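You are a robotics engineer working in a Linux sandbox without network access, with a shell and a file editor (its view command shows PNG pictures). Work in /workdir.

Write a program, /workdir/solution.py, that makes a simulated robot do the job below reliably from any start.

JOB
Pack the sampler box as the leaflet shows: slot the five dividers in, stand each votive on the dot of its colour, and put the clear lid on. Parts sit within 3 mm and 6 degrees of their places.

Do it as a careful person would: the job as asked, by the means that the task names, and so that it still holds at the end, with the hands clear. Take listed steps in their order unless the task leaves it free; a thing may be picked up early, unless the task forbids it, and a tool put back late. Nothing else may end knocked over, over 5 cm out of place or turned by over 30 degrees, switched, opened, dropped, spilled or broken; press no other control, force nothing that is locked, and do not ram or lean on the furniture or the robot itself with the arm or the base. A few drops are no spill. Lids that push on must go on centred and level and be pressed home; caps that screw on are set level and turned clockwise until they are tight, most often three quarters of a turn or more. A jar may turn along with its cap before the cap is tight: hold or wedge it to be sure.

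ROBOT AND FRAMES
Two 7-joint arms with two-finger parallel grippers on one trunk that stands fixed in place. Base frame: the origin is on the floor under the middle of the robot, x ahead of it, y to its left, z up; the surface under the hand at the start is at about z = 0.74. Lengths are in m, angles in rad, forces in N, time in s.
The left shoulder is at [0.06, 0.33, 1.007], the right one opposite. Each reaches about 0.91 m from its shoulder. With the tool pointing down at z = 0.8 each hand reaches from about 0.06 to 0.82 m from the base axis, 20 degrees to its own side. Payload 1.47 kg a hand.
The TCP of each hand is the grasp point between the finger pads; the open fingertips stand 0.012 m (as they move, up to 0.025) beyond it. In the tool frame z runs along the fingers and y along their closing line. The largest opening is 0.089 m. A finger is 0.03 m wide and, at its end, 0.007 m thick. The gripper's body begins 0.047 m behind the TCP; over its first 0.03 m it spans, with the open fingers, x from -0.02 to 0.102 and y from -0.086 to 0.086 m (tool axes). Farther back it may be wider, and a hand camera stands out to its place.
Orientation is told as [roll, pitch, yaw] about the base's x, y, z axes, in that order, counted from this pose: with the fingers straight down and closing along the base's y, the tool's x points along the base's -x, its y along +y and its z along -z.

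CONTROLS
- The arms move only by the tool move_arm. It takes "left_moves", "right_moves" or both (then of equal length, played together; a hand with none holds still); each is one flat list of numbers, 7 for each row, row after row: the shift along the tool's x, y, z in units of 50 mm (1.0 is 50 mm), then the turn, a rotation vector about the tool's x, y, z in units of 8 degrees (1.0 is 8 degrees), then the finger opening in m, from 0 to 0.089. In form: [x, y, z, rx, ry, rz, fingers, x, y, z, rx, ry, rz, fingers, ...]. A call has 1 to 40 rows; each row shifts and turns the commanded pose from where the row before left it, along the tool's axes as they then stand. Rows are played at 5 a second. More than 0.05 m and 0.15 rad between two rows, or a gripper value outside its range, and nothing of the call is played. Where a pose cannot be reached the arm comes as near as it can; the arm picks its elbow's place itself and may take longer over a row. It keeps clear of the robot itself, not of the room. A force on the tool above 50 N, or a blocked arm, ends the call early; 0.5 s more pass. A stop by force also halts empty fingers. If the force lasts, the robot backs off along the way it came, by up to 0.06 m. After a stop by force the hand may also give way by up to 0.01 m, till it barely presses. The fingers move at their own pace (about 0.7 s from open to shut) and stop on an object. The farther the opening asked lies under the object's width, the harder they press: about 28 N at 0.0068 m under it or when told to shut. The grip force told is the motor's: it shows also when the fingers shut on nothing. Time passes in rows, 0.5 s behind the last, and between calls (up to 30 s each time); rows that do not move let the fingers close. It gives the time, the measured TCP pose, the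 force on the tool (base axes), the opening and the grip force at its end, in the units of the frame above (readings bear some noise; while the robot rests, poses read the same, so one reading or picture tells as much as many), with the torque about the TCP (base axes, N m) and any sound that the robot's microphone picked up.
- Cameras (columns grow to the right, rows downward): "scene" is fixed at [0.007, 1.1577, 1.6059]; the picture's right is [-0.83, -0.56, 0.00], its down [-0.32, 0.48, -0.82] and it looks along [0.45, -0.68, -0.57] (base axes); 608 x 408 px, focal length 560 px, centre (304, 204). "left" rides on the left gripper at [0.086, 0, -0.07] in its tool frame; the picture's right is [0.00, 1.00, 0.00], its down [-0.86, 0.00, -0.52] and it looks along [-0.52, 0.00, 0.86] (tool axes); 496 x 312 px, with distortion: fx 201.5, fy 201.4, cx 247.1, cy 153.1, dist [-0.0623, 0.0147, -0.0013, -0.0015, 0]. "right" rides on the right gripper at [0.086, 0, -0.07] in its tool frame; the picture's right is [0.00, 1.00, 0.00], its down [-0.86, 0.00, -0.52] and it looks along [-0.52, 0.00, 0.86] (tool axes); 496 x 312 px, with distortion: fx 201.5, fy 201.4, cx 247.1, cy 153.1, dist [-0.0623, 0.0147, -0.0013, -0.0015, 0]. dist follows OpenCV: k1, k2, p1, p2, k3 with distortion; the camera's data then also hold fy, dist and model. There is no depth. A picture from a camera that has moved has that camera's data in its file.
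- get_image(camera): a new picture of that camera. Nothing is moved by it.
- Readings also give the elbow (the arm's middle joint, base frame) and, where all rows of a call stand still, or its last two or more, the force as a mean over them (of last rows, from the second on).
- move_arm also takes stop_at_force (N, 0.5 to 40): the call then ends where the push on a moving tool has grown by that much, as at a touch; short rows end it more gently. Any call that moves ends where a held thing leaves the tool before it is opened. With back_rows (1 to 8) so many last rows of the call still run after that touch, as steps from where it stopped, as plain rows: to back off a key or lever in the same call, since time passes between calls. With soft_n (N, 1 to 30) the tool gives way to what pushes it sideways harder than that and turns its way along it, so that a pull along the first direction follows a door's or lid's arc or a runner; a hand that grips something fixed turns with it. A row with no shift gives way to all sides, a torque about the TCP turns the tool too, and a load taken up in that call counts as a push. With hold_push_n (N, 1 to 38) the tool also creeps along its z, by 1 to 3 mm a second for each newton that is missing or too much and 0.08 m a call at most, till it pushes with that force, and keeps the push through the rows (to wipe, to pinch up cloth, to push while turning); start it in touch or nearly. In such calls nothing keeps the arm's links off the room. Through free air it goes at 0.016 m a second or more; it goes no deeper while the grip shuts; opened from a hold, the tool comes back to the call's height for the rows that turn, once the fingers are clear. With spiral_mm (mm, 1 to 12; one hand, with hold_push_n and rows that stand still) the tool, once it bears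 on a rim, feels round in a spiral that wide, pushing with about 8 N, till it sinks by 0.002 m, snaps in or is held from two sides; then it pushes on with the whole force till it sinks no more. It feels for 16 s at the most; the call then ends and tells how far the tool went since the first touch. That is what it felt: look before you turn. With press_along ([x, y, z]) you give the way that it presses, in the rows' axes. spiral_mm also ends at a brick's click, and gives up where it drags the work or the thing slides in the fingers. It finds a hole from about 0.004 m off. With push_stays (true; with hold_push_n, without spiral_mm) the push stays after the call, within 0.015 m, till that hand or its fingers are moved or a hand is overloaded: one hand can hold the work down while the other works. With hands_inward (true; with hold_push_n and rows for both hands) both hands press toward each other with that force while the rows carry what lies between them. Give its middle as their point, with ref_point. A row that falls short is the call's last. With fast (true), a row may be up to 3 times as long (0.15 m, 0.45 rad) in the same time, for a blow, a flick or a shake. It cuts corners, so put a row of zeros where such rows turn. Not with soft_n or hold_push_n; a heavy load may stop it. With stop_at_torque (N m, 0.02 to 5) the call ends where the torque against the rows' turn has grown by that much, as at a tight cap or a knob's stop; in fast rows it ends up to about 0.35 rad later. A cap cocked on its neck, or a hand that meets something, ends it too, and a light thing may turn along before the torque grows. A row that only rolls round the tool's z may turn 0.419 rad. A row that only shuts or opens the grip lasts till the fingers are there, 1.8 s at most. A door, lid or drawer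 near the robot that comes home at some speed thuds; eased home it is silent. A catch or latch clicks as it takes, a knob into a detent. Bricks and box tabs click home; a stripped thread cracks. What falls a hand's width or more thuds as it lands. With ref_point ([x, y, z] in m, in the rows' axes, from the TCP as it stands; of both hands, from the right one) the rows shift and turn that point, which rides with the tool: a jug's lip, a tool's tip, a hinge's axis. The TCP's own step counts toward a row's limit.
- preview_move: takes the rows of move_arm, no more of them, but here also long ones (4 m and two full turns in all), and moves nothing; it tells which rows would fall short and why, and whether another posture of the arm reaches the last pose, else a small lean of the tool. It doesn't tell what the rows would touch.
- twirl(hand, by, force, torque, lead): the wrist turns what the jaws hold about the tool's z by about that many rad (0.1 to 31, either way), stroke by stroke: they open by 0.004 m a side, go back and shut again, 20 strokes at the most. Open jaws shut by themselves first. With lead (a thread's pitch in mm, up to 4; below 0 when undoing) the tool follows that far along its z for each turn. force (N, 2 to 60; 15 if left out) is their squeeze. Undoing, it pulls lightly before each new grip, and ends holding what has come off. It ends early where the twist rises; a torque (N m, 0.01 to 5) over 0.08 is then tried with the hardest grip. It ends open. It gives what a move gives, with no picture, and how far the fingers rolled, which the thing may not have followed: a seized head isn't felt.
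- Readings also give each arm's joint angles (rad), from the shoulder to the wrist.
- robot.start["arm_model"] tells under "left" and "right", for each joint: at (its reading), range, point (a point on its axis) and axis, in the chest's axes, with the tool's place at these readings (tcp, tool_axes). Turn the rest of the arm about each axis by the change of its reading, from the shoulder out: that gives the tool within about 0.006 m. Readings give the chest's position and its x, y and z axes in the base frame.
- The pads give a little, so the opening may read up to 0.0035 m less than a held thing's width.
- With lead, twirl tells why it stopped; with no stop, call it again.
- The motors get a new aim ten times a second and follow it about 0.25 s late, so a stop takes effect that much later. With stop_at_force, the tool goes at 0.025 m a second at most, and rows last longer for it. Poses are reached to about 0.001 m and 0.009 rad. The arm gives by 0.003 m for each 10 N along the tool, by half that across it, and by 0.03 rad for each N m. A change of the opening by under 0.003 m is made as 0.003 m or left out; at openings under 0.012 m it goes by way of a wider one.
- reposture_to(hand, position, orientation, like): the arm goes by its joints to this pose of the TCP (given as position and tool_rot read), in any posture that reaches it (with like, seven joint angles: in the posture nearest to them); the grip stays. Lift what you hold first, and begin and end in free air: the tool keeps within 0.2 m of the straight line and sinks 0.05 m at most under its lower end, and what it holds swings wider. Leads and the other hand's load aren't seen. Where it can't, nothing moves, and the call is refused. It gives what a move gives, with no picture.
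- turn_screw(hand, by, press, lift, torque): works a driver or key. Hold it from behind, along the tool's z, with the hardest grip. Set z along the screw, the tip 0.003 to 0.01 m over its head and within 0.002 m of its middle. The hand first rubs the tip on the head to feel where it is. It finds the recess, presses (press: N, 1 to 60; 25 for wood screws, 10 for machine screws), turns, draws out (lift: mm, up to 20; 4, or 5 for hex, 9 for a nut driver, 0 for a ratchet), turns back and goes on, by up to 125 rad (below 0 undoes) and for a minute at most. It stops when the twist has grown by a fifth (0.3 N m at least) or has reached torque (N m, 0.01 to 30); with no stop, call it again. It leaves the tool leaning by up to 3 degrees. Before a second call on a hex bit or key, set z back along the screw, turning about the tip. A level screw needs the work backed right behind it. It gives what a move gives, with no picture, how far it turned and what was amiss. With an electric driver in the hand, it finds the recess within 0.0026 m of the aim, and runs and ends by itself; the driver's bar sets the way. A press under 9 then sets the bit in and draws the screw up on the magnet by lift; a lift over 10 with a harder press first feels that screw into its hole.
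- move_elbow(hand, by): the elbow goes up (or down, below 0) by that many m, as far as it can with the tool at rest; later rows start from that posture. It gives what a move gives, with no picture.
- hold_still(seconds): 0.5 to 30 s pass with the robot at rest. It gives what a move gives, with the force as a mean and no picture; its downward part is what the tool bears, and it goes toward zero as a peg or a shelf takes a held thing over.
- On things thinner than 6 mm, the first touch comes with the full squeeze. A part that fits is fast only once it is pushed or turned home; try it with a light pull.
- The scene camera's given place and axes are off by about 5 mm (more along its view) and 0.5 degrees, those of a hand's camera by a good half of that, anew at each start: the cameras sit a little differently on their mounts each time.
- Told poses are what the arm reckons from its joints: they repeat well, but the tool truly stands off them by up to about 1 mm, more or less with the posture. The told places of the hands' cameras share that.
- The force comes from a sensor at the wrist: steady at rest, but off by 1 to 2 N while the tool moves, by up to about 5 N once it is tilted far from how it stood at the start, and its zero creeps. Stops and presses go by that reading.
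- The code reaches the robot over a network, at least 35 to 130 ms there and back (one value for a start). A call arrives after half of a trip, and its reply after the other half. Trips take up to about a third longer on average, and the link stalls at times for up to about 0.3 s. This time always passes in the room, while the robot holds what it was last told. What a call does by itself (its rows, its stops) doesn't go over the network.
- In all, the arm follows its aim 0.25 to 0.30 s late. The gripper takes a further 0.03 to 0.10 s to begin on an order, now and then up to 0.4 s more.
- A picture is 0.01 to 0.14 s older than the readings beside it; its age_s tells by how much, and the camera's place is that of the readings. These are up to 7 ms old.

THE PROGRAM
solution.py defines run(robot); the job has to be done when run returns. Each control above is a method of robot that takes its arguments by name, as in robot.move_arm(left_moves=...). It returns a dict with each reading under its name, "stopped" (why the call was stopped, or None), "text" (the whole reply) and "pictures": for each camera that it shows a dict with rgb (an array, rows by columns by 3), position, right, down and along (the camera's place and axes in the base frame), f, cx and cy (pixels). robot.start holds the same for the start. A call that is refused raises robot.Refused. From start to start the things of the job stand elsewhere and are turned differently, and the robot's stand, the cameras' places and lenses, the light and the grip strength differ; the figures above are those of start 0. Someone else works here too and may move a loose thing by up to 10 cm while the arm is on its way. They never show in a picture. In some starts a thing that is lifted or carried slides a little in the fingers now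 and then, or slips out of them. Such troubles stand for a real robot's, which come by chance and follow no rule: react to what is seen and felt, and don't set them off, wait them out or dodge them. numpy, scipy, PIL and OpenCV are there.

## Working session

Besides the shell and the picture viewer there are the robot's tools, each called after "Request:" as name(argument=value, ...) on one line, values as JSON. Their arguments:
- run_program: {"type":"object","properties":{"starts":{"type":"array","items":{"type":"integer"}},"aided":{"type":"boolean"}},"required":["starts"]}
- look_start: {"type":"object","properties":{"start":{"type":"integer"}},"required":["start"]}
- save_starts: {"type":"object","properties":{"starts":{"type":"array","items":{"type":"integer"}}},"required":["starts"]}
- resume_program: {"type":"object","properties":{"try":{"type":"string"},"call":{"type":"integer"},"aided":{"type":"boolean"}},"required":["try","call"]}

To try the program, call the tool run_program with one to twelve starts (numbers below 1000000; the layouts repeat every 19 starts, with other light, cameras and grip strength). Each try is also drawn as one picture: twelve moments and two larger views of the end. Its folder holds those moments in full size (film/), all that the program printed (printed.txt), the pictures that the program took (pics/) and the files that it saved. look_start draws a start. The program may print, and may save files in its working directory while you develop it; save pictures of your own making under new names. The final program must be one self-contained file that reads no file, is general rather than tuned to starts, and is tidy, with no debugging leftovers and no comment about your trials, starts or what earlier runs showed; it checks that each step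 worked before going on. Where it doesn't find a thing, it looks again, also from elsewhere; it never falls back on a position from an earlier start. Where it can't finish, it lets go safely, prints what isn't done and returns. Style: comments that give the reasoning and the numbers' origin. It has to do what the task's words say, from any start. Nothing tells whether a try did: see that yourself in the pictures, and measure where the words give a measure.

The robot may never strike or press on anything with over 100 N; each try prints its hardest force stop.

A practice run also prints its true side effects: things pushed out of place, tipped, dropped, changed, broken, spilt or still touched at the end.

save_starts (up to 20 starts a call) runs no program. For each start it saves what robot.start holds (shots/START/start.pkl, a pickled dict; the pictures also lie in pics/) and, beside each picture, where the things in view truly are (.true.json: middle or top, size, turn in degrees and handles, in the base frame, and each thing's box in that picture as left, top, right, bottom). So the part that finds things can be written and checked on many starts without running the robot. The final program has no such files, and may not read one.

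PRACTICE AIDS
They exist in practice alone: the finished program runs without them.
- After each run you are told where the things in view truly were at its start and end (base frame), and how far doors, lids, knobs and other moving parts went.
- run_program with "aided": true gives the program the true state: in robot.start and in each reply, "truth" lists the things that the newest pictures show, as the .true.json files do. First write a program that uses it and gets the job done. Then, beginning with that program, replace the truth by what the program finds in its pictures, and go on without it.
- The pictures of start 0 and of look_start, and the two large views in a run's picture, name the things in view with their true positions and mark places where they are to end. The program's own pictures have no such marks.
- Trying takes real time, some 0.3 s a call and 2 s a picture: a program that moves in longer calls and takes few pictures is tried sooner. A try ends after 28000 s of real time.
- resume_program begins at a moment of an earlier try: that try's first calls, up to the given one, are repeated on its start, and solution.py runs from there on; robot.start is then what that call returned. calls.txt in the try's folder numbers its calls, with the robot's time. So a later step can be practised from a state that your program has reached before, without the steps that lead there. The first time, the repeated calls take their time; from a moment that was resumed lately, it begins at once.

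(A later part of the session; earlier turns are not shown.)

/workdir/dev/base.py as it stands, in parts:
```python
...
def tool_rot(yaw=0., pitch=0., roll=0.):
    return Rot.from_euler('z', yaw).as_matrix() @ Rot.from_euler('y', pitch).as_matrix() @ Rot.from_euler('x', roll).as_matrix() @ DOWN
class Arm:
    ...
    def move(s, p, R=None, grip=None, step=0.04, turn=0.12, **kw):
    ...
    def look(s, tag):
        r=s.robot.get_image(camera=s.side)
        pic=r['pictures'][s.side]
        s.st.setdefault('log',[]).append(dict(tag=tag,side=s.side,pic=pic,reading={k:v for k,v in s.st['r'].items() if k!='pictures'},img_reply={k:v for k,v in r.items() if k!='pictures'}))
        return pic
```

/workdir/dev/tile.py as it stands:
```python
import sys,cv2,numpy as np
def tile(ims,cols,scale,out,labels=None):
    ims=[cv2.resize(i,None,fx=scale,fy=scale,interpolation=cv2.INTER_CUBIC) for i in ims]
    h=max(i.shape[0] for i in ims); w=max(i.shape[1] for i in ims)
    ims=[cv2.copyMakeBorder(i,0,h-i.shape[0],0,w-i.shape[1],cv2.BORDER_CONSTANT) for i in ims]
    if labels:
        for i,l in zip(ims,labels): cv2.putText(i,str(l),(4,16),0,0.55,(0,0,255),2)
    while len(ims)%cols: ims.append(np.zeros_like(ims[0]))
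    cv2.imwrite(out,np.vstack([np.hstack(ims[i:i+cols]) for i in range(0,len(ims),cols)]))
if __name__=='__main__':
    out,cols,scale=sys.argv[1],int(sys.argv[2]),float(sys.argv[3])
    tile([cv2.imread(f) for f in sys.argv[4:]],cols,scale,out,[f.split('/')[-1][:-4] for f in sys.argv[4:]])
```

View /workdir/v/a.png

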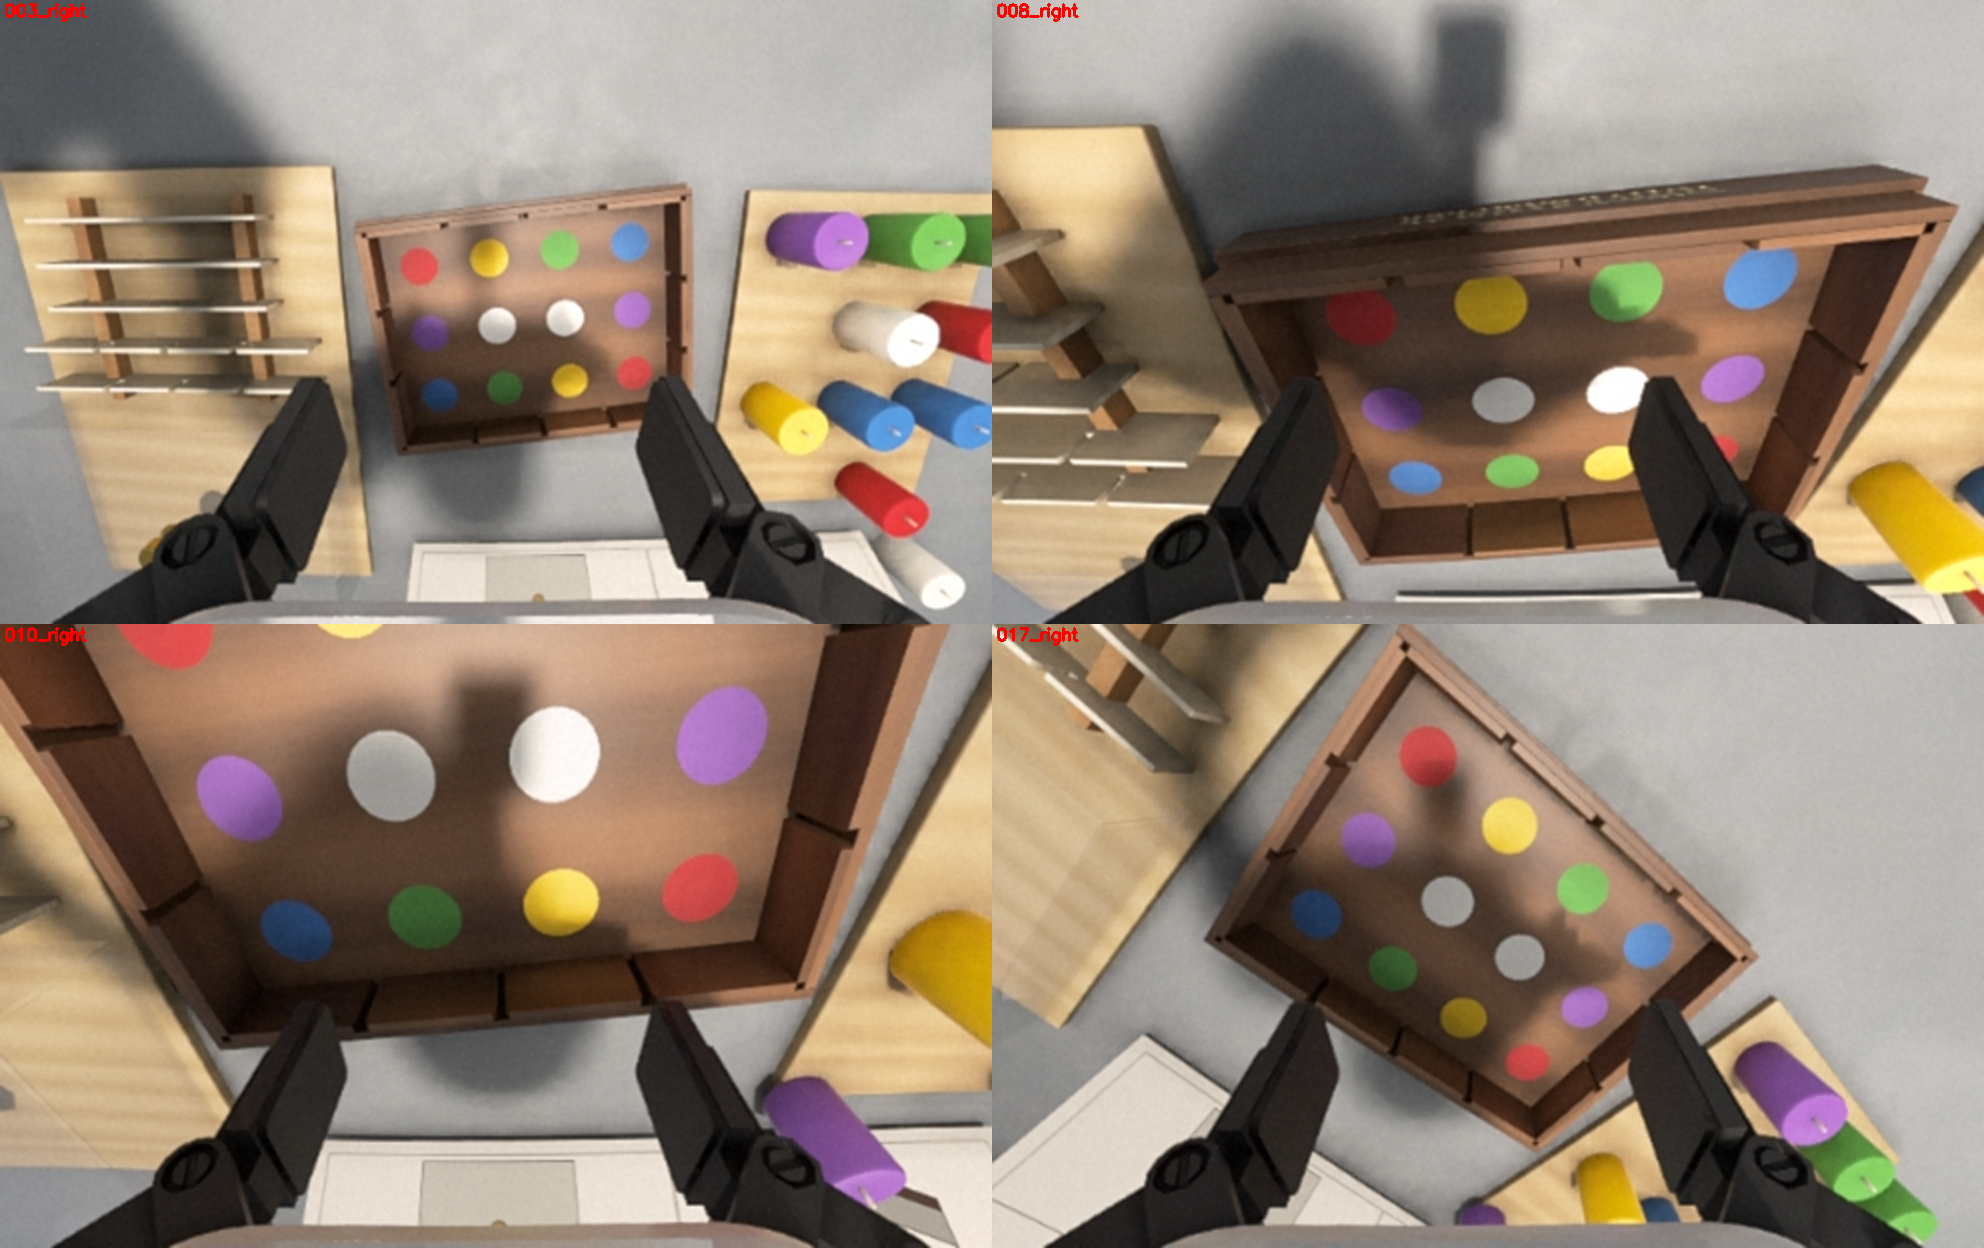

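View /workdir/v/b.png

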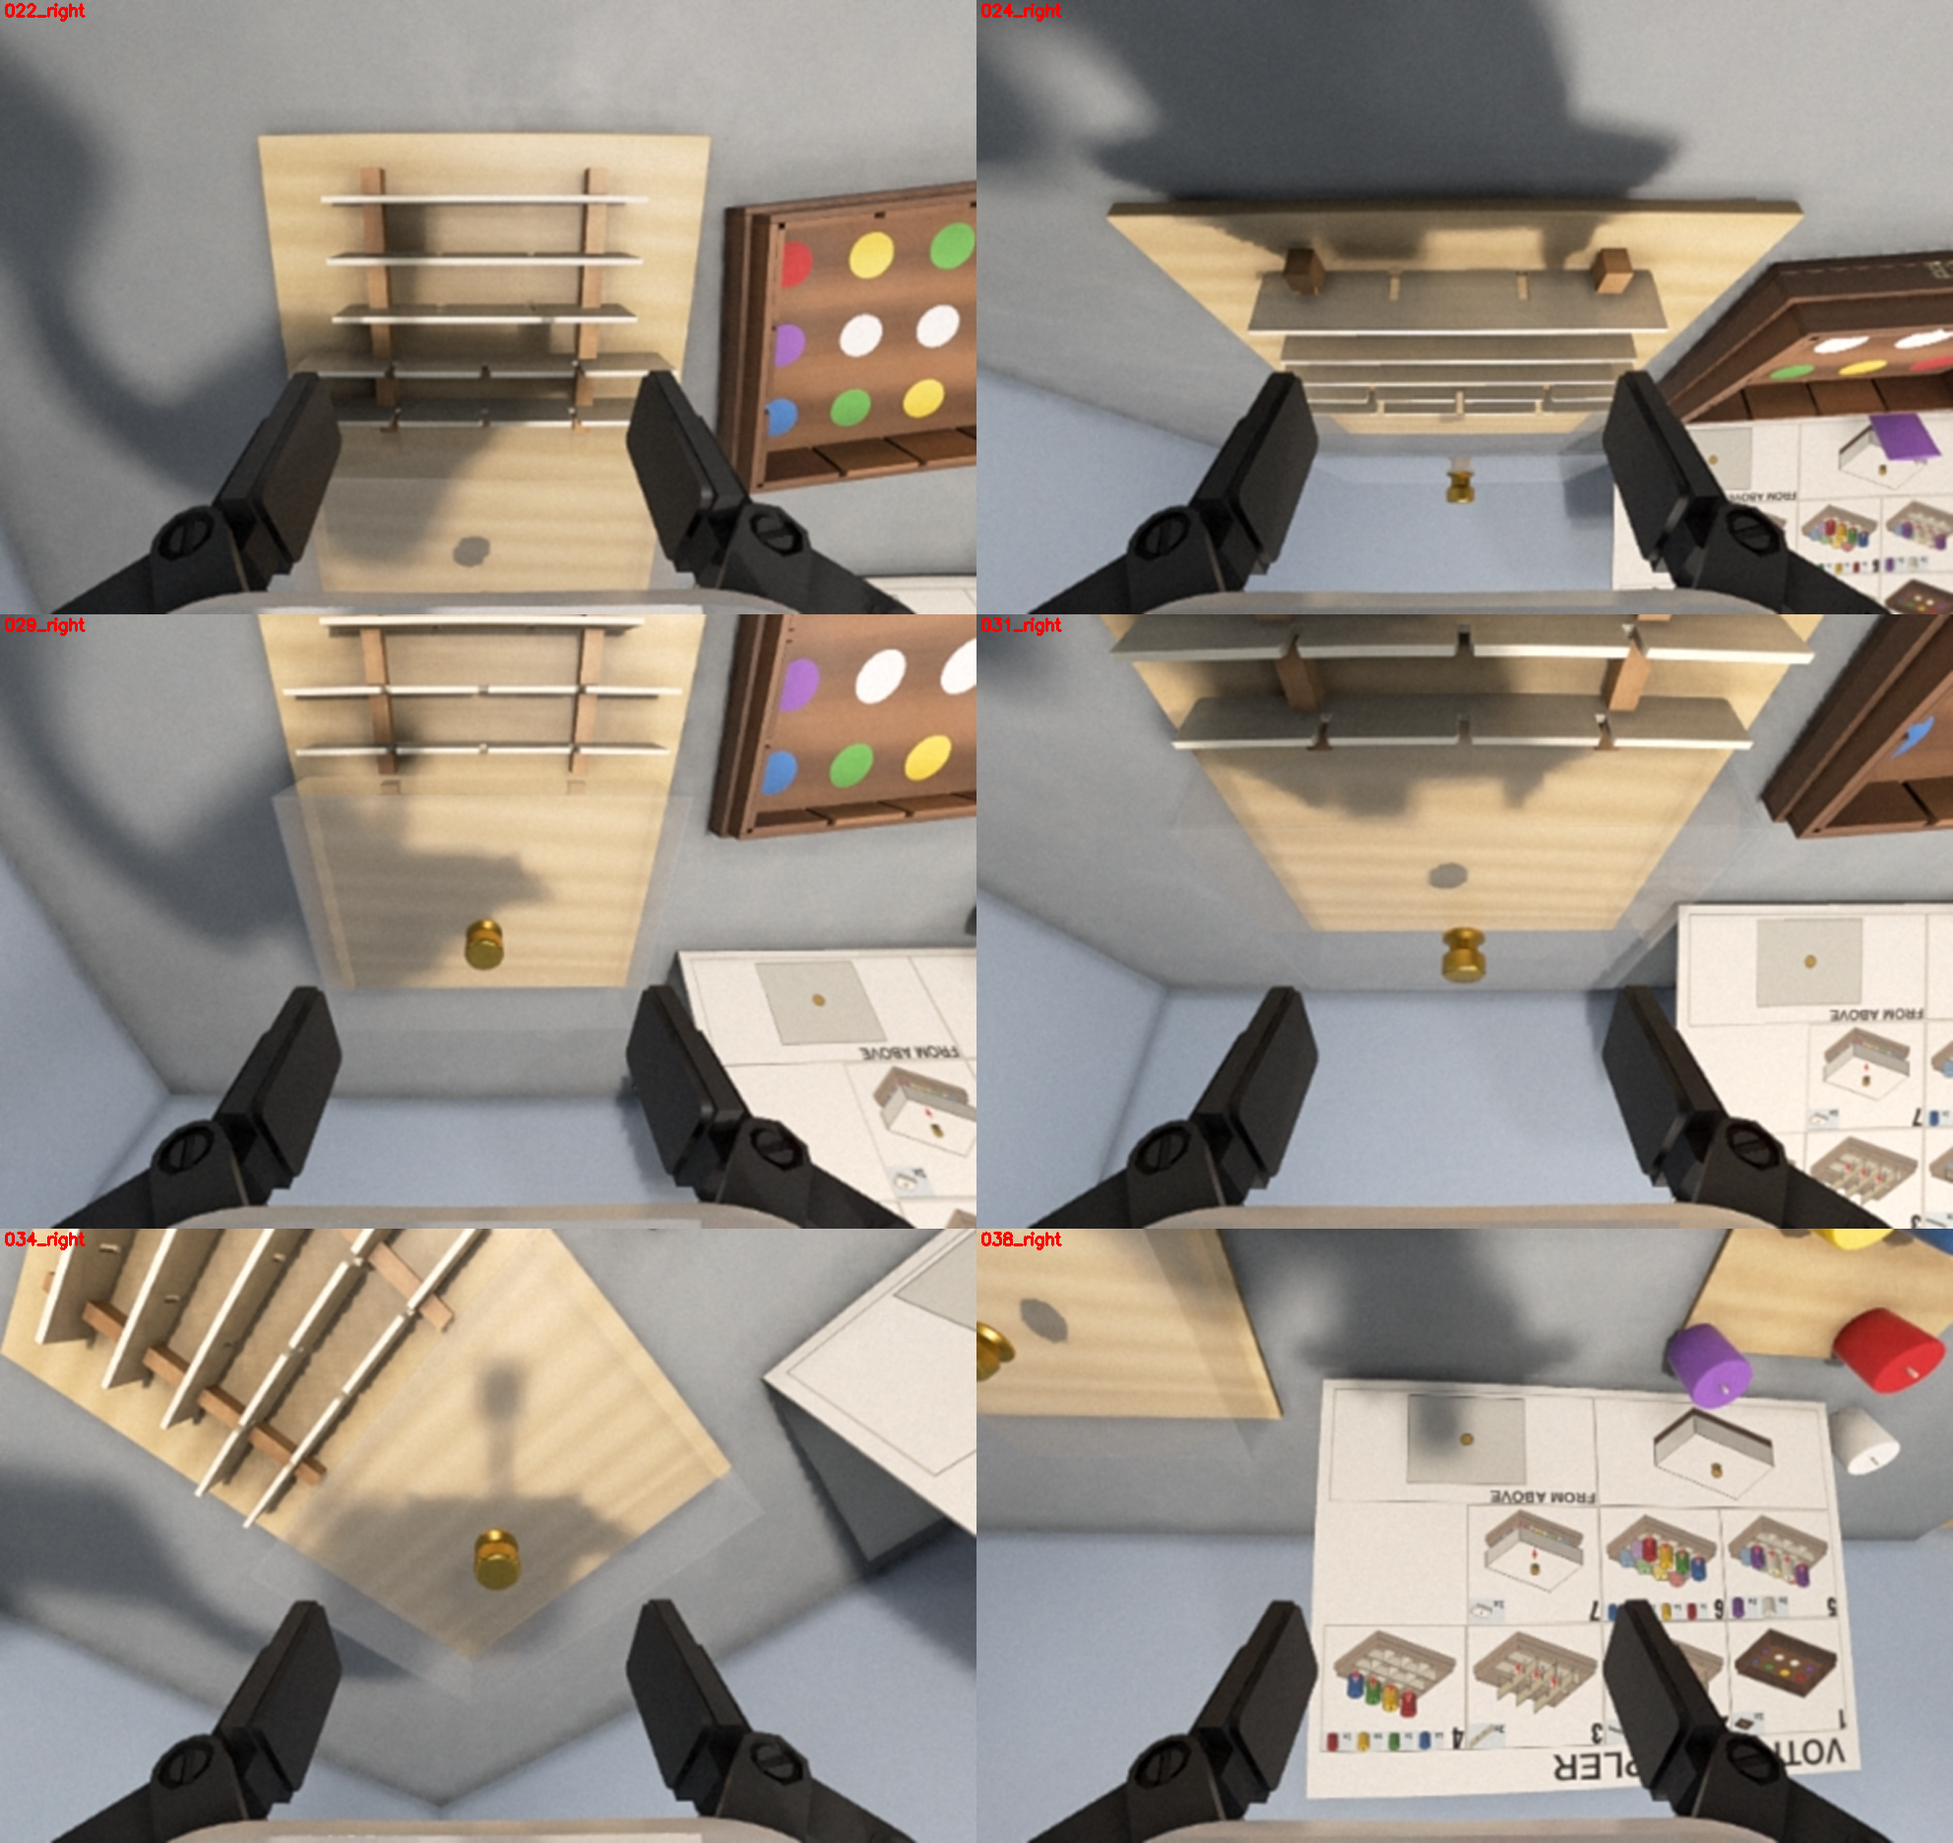

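```bash
cd /workdir; cat > dev/core.py <<'EOF'
import numpy as np, cv2, pickle, json, glob
from scipy.spatial.transform import Rotation as Rot
from scipy.optimize import least_squares
from scipy import ndimage
class View:
    def __init__(s,pic,mount=np.zeros(6)):
        s.rgb=np.asarray(pic['rgb']); s.img=s.rgb.astype(np.float32)
        A=np.array([pic['right'],pic['down'],pic['along']],float).T
        s.R0=Rot.from_matrix(A).as_matrix(); s.c0=np.array(pic['position'],float)
        s.K=np.array([pic['f'],pic.get('fy',pic['f']),pic['cx'],pic['cy']],float); s.dist=np.array(pic.get('dist',np.zeros(5)),float)
        s.set(mount)
    def set(s,m):
        s.R=s.R0@Rot.from_rotvec(m[3:6]).as_matrix(); s.c=s.c0+s.R0@m[:3]
    def project(s,P):
        q=(np.asarray(P,float)-s.c)@s.R; z=np.maximum(q[...,2],1e-3); x,y=q[...,0]/z,q[...,1]/z
        k1,k2,p1,p2,k3=s.dist; r2=x*x+y*y; g=1+r2*(k1+r2*(k2+r2*k3))
        return np.stack([s.K[0]*(x*g+2*p1*x*y+p2*(r2+2*x*x))+s.K[2], s.K[1]*(y*g+p1*(r2+2*y*y)+2*p2*x*y)+s.K[3]],-1)
    def rays(s,uv):
        uv=np.asarray(uv,float); xd,yd=(uv[...,0]-s.K[2])/s.K[0],(uv[...,1]-s.K[3])/s.K[1]; x,y=xd,yd
        k1,k2,p1,p2,k3=s.dist
        for _ in range(12):
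            r2=x*x+y*y; g=1+r2*(k1+r2*(k2+r2*k3))
            x,y=(xd-2*p1*x*y-p2*(r2+2*x*x))/g,(yd-p1*(r2+2*y*y)-2*p2*x*y)/g
        return np.stack([x,y,np.ones_like(x)],-1)@s.R.T
    def on_plane(s,uv,z):
        d=s.rays(uv); return s.c+d*((z-s.c[2])/d[...,2])[...,None]
    def sample(s,uv,img=None,interp=cv2.INTER_LINEAR):
        img=s.img if img is None else img
        uv=np.asarray(uv,np.float32)
        return cv2.remap(img,uv[...,0],uv[...,1],interp,borderMode=cv2.BORDER_REPLICATE)
    def ortho(s,o,ex,ey,w,h,res):
        a,b=np.meshgrid((np.arange(int(w/res))+.5)*res-w/2,(np.arange(int(h/res))+.5)*res-h/2)
        P=np.array(o)+a[...,None]*np.array(ex)+b[...,None]*np.array(ey)
        return s.sample(s.project(P),interp=cv2.INTER_CUBIC)
def load(run):
    return pickle.load(open(glob.glob(f'runs/{run}*/log.pkl')[0],'rb'))
EOF
cat > dev/m1.py <<'EOF'
import sys; sys.path.insert(0,'dev')
from core import *
from tile import tile
log=load('004'); V=[View(l['pic']) for l in log[:8]]
def rz(a): return Rot.from_euler('z',a).as_matrix()
ij=np.array([(i-1.5,j-1) for j in range(3) for i in range(4)])
th=np.linspace(0,2*np.pi,24,endpoint=False)
def pts(x):
    c=np.c_[ij[:,0]*x[4],ij[:,1]*x[5],np.zeros(12)]
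    ring=np.c_[np.cos(th),np.sin(th),0*th]
    P=(c[:,None]+ring*x[6]).reshape(-1,3); N=np.tile(ring,(12,1))
    return P@rz(x[3]).T+x[:3], N@rz(x[3]).T
x=np.r_[0.575,0.094,0.745,np.radians(-83),0.052,0.052,0.013,np.zeros(6),np.zeros(4)]
K0=V[0].K.copy()
def setv(x):
    for v in V: v.set(x[7:13]); v.K=K0+x[13:17]
for free in [list(range(13)),list(range(17))]:
  for w in [7,5,3,2,2]:
    setv(x); P,N=pts(x); M=[]
    for v in V:
        uv=v.project(P); T=np.cross([0,0,1],N); t=v.project(P+T*1e-4)-uv; t/=np.linalg.norm(t,axis=1)[:,None]; n=t[:,::-1]*[1,-1]
        ss=np.arange(-w-1,w+1.01,.25); prof=v.sample(uv[:,None]+ss[None,:,None]*n[:,None],interp=cv2.INTER_CUBIC)
        g=np.linalg.norm(ndimage.gaussian_filter1d(prof,3,axis=1,order=1),axis=2); g[:,:4]=0; g[:,-4:]=0
        k=g.argmax(1); r=np.arange(len(k)); a,b,c=g[r,k-1],g[r,k],g[r,k+1]; off=ss[k]+.25*.5*(a-c)/(a-2*b+c-1e-9)
        ok=(b>2.5)&(a>0)&(c>0)&(uv[:,0]>3)&(uv[:,0]<492)&(uv[:,1]>3)&(uv[:,1]<290)
        M.append((ok,(uv+off[:,None]*n)[ok],n[ok]))
    def res(y,sep=False):
        z=x.copy(); z[free]=y; setv(z); P,_=pts(z)
        o=[((v.project(P[ok])-m)*n).sum(1) for v,(ok,m,n) in zip(V,M)]
        return o if sep else np.concatenate(o)
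    r=least_squares(res,x[free],loss='cauchy',f_scale=w*0.15,x_scale='jac'); x[free]=r.x
  print(np.round(x[:3]*1e3,2),np.degrees(x[3]),np.round(x[4:10]*1e3,2),np.round(np.degrees(x[10:13]),3),np.round(x[13:],2),[ (len(o),round(float(np.median(np.abs(o))),2)) for o in res(r.x,True)])
  if len(free)==13: x13=x.copy()
np.save('dev/x004.npy',x13); x=x13; setv(x)
R=rz(x[3])
tile([np.clip(V[i].ortho([x[0],x[1],0.775],R[:,0],-R[:,1],0.25,0.2,0.00025)*1.5,0,255).astype(np.uint8)[...,::-1] for i in [0,6]],2,1,'v/a.png')
EOF
python3 dev/m1.py
```

```text
[574.69  94.86 745.5 ] -83.40964006055844 [52.26 52.25 14.1   0.85 -0.96 -1.74] [-0.279  0.167  0.118] [0. 0. 0. 0.] [(287, 0.11), (285, 0.1), (253, 0.1), (206, 0.24), (231, 0.12), (287, 0.1), (288, 0.1), (283, 0.11)]
[574.71  94.89 746.26] -83.38538700281917 [52.32 52.32 14.12  0.98 -0.21 -1.77] [-0.12   0.221  0.092] [-0.84 -1.11  0.31 -0.16] [(287, 0.11), (286, 0.09), (254, 0.11), (206, 0.2), (230, 0.13), (287, 0.1), (288, 0.09), (283, 0.12)]
```

View /workdir/v/a.png

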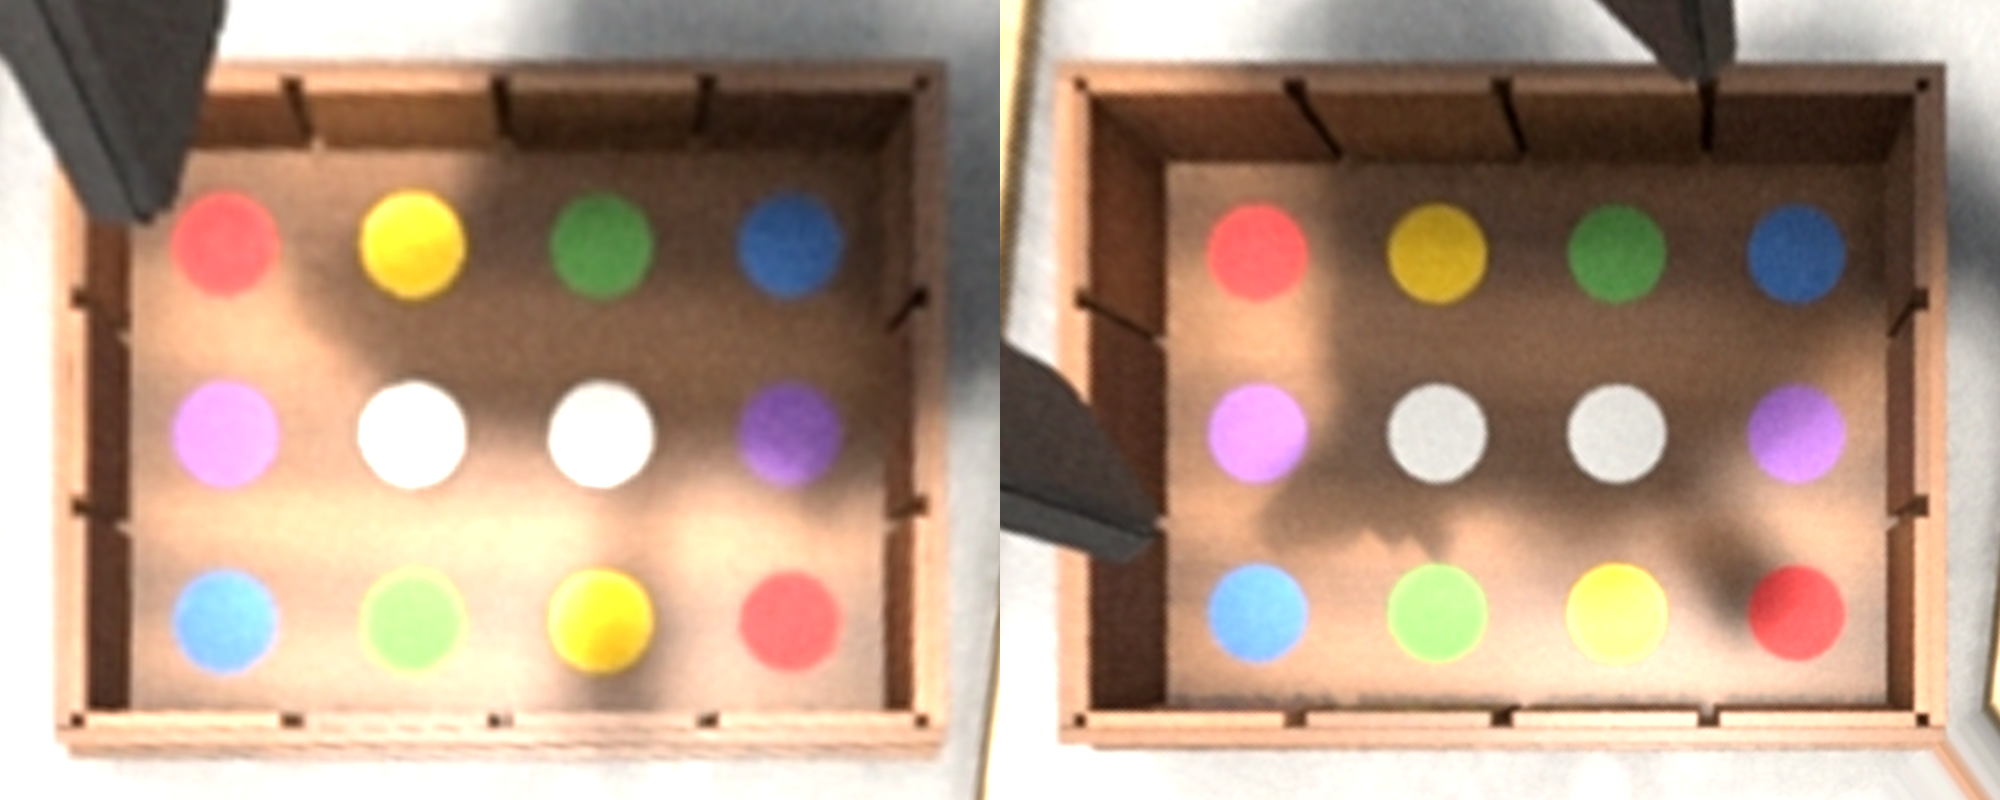

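```bash
cd /workdir; python3 - <<'EOF'
import sys; sys.path.insert(0,'dev')
from core import *
for l in load('004'):
    r=l['reading']; v=View(l['pic'])
    R=Rot.from_euler('xyz', r['right_tool_rot']).as_matrix()@np.diag([-1.,1,-1])
    print(r['right_position'],r['right_tool_rot'],r['right_joint angles'],r['right_elbow'],np.round(R.T@(v.c-r['right_position'])*1e3,1),np.round(np.degrees(Rot.from_matrix(R.T@v.R).as_euler('zyx')),2))
EOF
cat dev/base.py > solution.py; cat >> solution.py <<'EOF'
def run(robot):
    st={'r':robot.start}
    L,A=Arm(robot,'left',st),Arm(robot,'right',st)
    def show(tag,r):
        st['r']=r; print(tag,r['time_s'],r['right_position'],r['right_tool_rot'],r['right_force'],r['right_grip_width'],r['right_grip_force'],r['right_joint angles'],r['stopped'])
    L.move([0.30,0.50,1.05],tool_rot(1.57))
    R=tool_rot(-np.pi/2)
    show('a',A.move([0.38,0.0,0.85],R))
    show('hold',robot.hold_still(seconds=1))
    show('hold',robot.hold_still(seconds=1))
    for k in range(2): show('zero',robot.move_arm(right_moves=[0,0,0,0,0,0,0.089]))
    for k in range(5): show('x+.3',robot.move_arm(right_moves=[0.006,0,0,0,0,0,0.089]))
    for k in range(5): show('x-.3',robot.move_arm(right_moves=[-0.006,0,0,0,0,0,0.089]))
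    for k in range(4): show('y+.3',robot.move_arm(right_moves=[0,0.006,0,0,0,0,0.089]))
    for k in range(4): show('y-.3',robot.move_arm(right_moves=[0,-0.006,0,0,0,0,0.089]))
    for k in range(4): show('rz+.2',robot.move_arm(right_moves=[0,0,0,0,0,0.025,0.089]))
    for k in range(4): show('rz-.2',robot.move_arm(right_moves=[0,0,0,0,0,-0.025,0.089]))
    for g in [0.089,0.06,0.046,0.036,0.02,0.0]:
        A.move([0.38,0.0,0.775],R,grip=g); A.look('g%g'%g)
        r=A.move([0.38,0.0,0.735],R,step=0.002,stop_at_force=3); show('touch %g'%g,r)
        show('hold',robot.hold_still(seconds=0.5))
    print(r['text'][-400:])
    A.move([0.38,0.0,0.85],R,grip=0.089)
    def cam_over(p,yaw,pitch,tag):
        R=tool_rot(yaw,pitch); A.move(np.array(p)-R@np.array([0.086,0,-0.07]),R); A.look(tag); show(tag,st['r'])
    c=np.array([0.5747,0.0949]); a=np.radians(-83.4); ex=np.array([np.cos(a),np.sin(a)]); ey=np.array([-ex[1],ex[0]])
    cam_over([*(c+ex*0.0),0.95],a,0.0,'box')
    cam_over([*(c+ex*0.0),0.88],a,0.0,'box')
    cam_over([*(c+ex*0.05+ey*0.026),0.865],a,0.0,'box')
    cam_over([*(c+ex*0.105+ey*0.026),0.885],a,0.0,'box')
    cam_over([*(c-ex*0.115+ey*0.026),0.88],a,0.0,'box')
    cam_over([0.557,-0.09,0.95],-np.pi/2,0.0,'rack')
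    cam_over([0.588,-0.09,0.88],-np.pi/2,0.0,'rack')
    A.move([0.44,-0.17,0.9],tool_rot(-0.3))
    cam_over([0.40,-0.173,0.86],-0.3,-0.4,'rack')
    A.move([0.44,-0.17,0.9],tool_rot(-0.3))
    pickle.dump(st['log'],open('log.pkl','wb'))
EOF
```

```text
[0.5535, 0.0646, 0.9483] [0.003, 0.312, 0.002] [0.56, 1.061, 0.164, 0.456, 0.051, 1.878, -2.475] [0.294, -0.173, 1.1047] [ 86.2   0.5 -69.8] [ 9.005e+01 -3.110e+01  2.000e-02]
[0.5577, 0.0931, 0.8511] [0.0, 0.009, 0.002] [0.625, 0.756, 0.115, 1.288, -0.082, 1.11, -2.398] [0.2498, -0.1851, 1.1842] [ 86.2   0.6 -69.8] [ 90.04 -31.09   0.12]
[0.5328, 0.0602, 0.809] [-0.004, -0.004, 0.002] [0.597, 0.658, 0.117, 1.585, -0.096, 0.904, -2.395] [0.239, -0.2011, 1.2071] [ 86.2   0.2 -69.8] [ 9.004e+01 -3.108e+01  1.000e-02]
[0.6408, 0.1008, 0.8098] [-0.003, -0.002, -0.005] [0.625, 1.302, 0.066, 0.428, -0.068, 1.412, -2.484] [0.2983, -0.1541, 1.0339] [ 86.2   0.1 -70. ] [ 9.006e+01 -3.118e+01  4.000e-02]
[0.6216, 0.128, 0.8112] [0.005, -0.007, 0.227] [0.668, 1.342, 0.087, 0.353, -0.086, 1.44, -2.669] [0.29, -0.1419, 1.0229] [ 86.    0.4 -69.6] [ 90.1  -31.11   0.1 ]
[0.572, 0.0908, 0.8705] [0.002, 0.197, 0.796] [0.525, 1.278, 0.96, 0.405, -0.89, 1.817, -3.081] [0.289, -0.1478, 1.0628] [ 85.8   0.2 -70.1] [ 9.001e+01 -3.109e+01  6.000e-02]
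[0.5716, 0.0911, 0.8704] [0.0, 0.197, 0.805] [0.517, 1.272, 0.967, 0.428, -0.894, 1.812, -3.081] [0.2901, -0.1501, 1.065] [ 85.9   0.3 -69.9] [ 90.04 -31.04   0.  ]
[0.5721, 0.0968, 0.871] [-0.005, 0.204, -0.806] [0.227, 0.941, 0.721, 1.114, -0.377, 1.267, -1.506] [0.3057, -0.2382, 1.1482] [ 86.2   0.4 -69.9] [ 90.03 -31.1   -0.  ]
[0.5591, -0.1729, 0.8814] [0.0, 0.295, 0.002] [-0.438, 0.702, 0.944, 1.587, -0.429, 1.414, -2.555] [0.271, -0.3819, 1.2109] [ 86.3   0.7 -69.7] [ 9.002e+01 -3.112e+01  8.000e-02]
[0.4699, -0.1723, 0.8203] [0.004, -0.501, 0.002] [-0.585, 0.082, 0.86, 2.567, -1.41, 0.183, -1.524] [0.13, -0.329, 1.2961] [ 86.2   0.5 -69.7] [ 90.04 -31.11   0.1 ]
[0.5174, -0.1636, 0.8341] [-0.117, -0.232, 0.853] [-0.935, 0.476, 1.26, 2.337, -0.885, 0.545, -3.005] [0.188, -0.4201, 1.26] [ 86.1   0.6 -69.5] [ 9.000e+01 -3.113e+01 -1.000e-02]
[0.6718, -0.1724, 0.9428] [0.002, 0.002, 0.0] [-0.332, 0.791, 0.946, 1.265, -0.623, 1.386, -2.569] [0.2912, -0.3649, 1.1911] [ 86.4   0.1 -69.4] [ 8.996e+01 -3.113e+01  5.000e-02]
[0.6392, -0.1741, 0.8808] [0.0, -0.504, 0.002] [-0.536, 0.45, 0.85, 2.046, -1.059, 0.482, -2.077] [0.217, -0.3772, 1.2562] [ 86.6   0.6 -69.7] [ 8.998e+01 -3.115e+01 -1.000e-02]
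[0.7005, -0.1534, 0.9086] [0.0, -0.002, -0.8] [-0.147, 0.876, 0.75, 1.107, -0.567, 1.353, -1.813] [0.312, -0.331, 1.1649] [ 86.7   0.  -69.4] [ 9.006e+01 -3.116e+01  5.000e-02]
[0.7114, -0.1605, 0.922] [-0.035, 0.129, -0.543] [0.117, 1.196, 0.7, 0.346, -0.567, 1.784, -2.25] [0.3409, -0.2631, 1.0771] [ 85.8  -0.1 -69.3] [ 90.13 -31.15   0.14]
[0.7158, 0.0867, 0.9845] [0.03, -0.384, 0.051] [0.522, 1.155, 0.56, 0.356, -0.723, 1.356, -2.477] [0.2941, -0.1631, 1.085] [ 86.3   0.5 -69.4] [ 9.005e+01 -3.119e+01  5.000e-02]
```

Request:
run_program(starts=[0])

```text
start 0: the program ran to its end; ended at 77 s after 75 calls; force stops 0; side effects: none; picture: runs/005_start0/film.png
truly, at the start (base frame, m): sampler box middle [0.575, 0.094, 0.757], turned -83.0 degrees; long divider middle [0.619, -0.173, 0.762], turned -90.0 degrees; long divider middle [0.588, -0.173, 0.762], turned -90.0 degrees; short divider middle [0.557, -0.173, 0.762], turned -90.0 degrees; short divider middle [0.526, -0.173, 0.762], turned -90.0 degrees; short divider middle [0.495, -0.173, 0.762], turned -90.0 degrees; votive middle [0.577, 0.42, 0.773], turned -90.0 degrees; votive middle [0.644, 0.286, 0.773], turned -90.0 degrees; votive middle [0.51, 0.353, 0.773], turned -90.0 degrees; votive middle [0.644, 0.42, 0.773], turned -90.0 degrees; votive middle [0.742, 0.265, 0.773], turned -10.0 degrees; votive middle [0.577, 0.353, 0.773], turned -90.0 degrees; votive middle [0.806, 0.451, 0.765], turned 96.0 degrees; votive middle [0.51, 0.286, 0.773], turned -90.0 degrees; votive middle [0.644, 0.353, 0.773], turned -90.0 degrees; votive middle [0.51, 0.42, 0.773], turned -90.0 degrees
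truly, at the end (base frame, m): sampler box middle [0.575, 0.094, 0.757], turned -83.0 degrees; long divider middle [0.619, -0.173, 0.762], turned -90.0 degrees; long divider middle [0.588, -0.173, 0.762], turned -90.0 degrees; short divider middle [0.557, -0.173, 0.762], turned -90.0 degrees; short divider middle [0.526, -0.173, 0.762], turned -90.0 degrees; short divider middle [0.495, -0.173, 0.762], turned -90.0 degrees; votive middle [0.577, 0.42, 0.773], turned -90.0 degrees; votive middle [0.644, 0.286, 0.773], turned -90.0 degrees; votive middle [0.51, 0.353, 0.773], turned -90.0 degrees; votive middle [0.644, 0.42, 0.773], turned -90.0 degrees; votive middle [0.742, 0.265, 0.773], turned -10.0 degrees; votive middle [0.577, 0.353, 0.773], turned -90.0 degrees; votive middle [0.806, 0.451, 0.765], turned 96.0 degrees; votive middle [0.51, 0.286, 0.773], turned -90.0 degrees; votive middle [0.644, 0.353, 0.773], turned -90.0 degrees; votive middle [0.51, 0.42, 0.773], turned -90.0 degrees
deg [-0.11  0.23 -0.01] F [0.1, -0.1, 0.3] w 0.0888 0.0 stop None pics [] real 1.4
move right 6 t 62.5 err mm [0.5 0.8 1. ] deg [ 0.16  0.13 -0.02] F [0.1, -0.3, -0.3] w 0.0888 0.1 stop None pics [] real 1.8
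box 62.5 [0.5851, 0.0103, 0.881] [-0.002, 0.003, -1.456] [0.1, -0.3, -0.3] 0.0888 0.1 [0.483, 0.611, 0.12, 1.442, -0.073, 1.093, -1.068] None
move right 2 t 63.7 err mm [ 0.5  0.2 -0.1] deg [-0.25 -0.32 -0.08] F [0.4, -0.2, -0.4] w 0.0888 0.0 stop None pics [] real 1.1
box 63.7 [0.5851, 0.0097, 0.8099] [0.005, -0.005, -1.457] [0.4, -0.2, -0.4] 0.0888 0.0 [0.489, 0.696, 0.113, 1.517, -0.099, 0.932, -1.051] None
move right 2 t 64.8 err mm [-0.3  0.   0.5] deg [ 0.3  -0.08  0.09] F [-0.2, 0.0, 0.3] w 0.0888 0.1 stop None pics [] real 1.1
box 64.8 [0.6159, -0.0372, 0.7955] [0.002, 0.005, -1.454] [-0.2, 0.0, 0.3] 0.0888 0.1 [0.398, 0.728, 0.11, 1.508, -0.089, 0.906, -1.152] None
move right 2 t 65.8 err mm [-0.3  0.1 -1. ] deg [-0.02  0.17  0.21] F [-0.3, 0.1, -0.5] w 0.0888 0.0 stop None pics [] real 1.0
box 65.8 [0.6222, -0.0917, 0.814] [-0.003, 0.0, -1.452] [-0.3, 0.1, -0.5] 0.0888 0.0 [0.339, 0.644, 0.077, 1.59, -0.056, 0.915, -1.255] None
move right 6 t 68.0 err mm [ 1.8 -0.7  0.1] deg [-0.1  -0.13 -0.08] F [-0.1, 0.0, -0.2] w 0.0888 0.1 stop None pics [] real 1.6
box 68.0 [0.599, 0.126, 0.8101] [0.002, -0.002, -1.457] [-0.1, 0.0, -0.2] 0.0888 0.1 [0.653, 1.066, 0.11, 0.862, -0.105, 1.215, -0.941] None
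move right 8 t 70.2 err mm [-2.1  0.6 -0.5] deg [ 0.    0.11 -0.01] F [0.0, 0.5, -0.3] w 0.0888 0.1 stop None pics [] real 1.6
rack 70.2 [0.5549, -0.1754, 0.8795] [-0.002, 0.0, -1.571] [0.0, 0.5, -0.3] 0.0888 0.1 [0.272, 0.258, 0.031, 1.977, -0.009, 0.906, -1.262] None
move right 2 t 71.3 err mm [ 0.5 -0.5 -0.4] deg [-0.11 -0.11 -0.07] F [-0.5, 0.1, -0.8] w 0.0888 0.0 stop None pics [] real 0.9
rack 71.3 [0.5885, -0.1765, 0.8096] [0.002, -0.002, -1.572] [-0.5, 0.1, -0.8] 0.0888 0.0 [0.258, 0.464, 0.028, 1.897, -0.021, 0.778, -1.271] None
move right 11 t 74.1 err mm [ 0.7 -0.1  1.1] deg [-0.1  -0.33  0.17] F [0.2, -0.2, -0.3] w 0.0888 0.0 stop None pics [] real 2.5
move right 4 t 75.5 err mm [-0.4 -0.2 -0.9] deg [ 0.31  0.62 -0.19] F [-0.1, 0.4, -0.3] w 0.0888 0.0 stop None pics [] real 1.5
rack 75.5 [0.5013, -0.2047, 0.8281] [0.002, -0.388, -0.304] [-0.1, 0.4, -0.3] 0.0888 0.0 [0.117, 0.075, 0.164, 2.499, -0.761, 0.323, -1.861] None
move right 4 t 77.0 err mm [0.2 0.5 0.4] deg [-0.04 -0.53  0.  ] F [0.3, -0.4, 0.2] w 0.0888 0.1 stop None pics [] real 1.2
```

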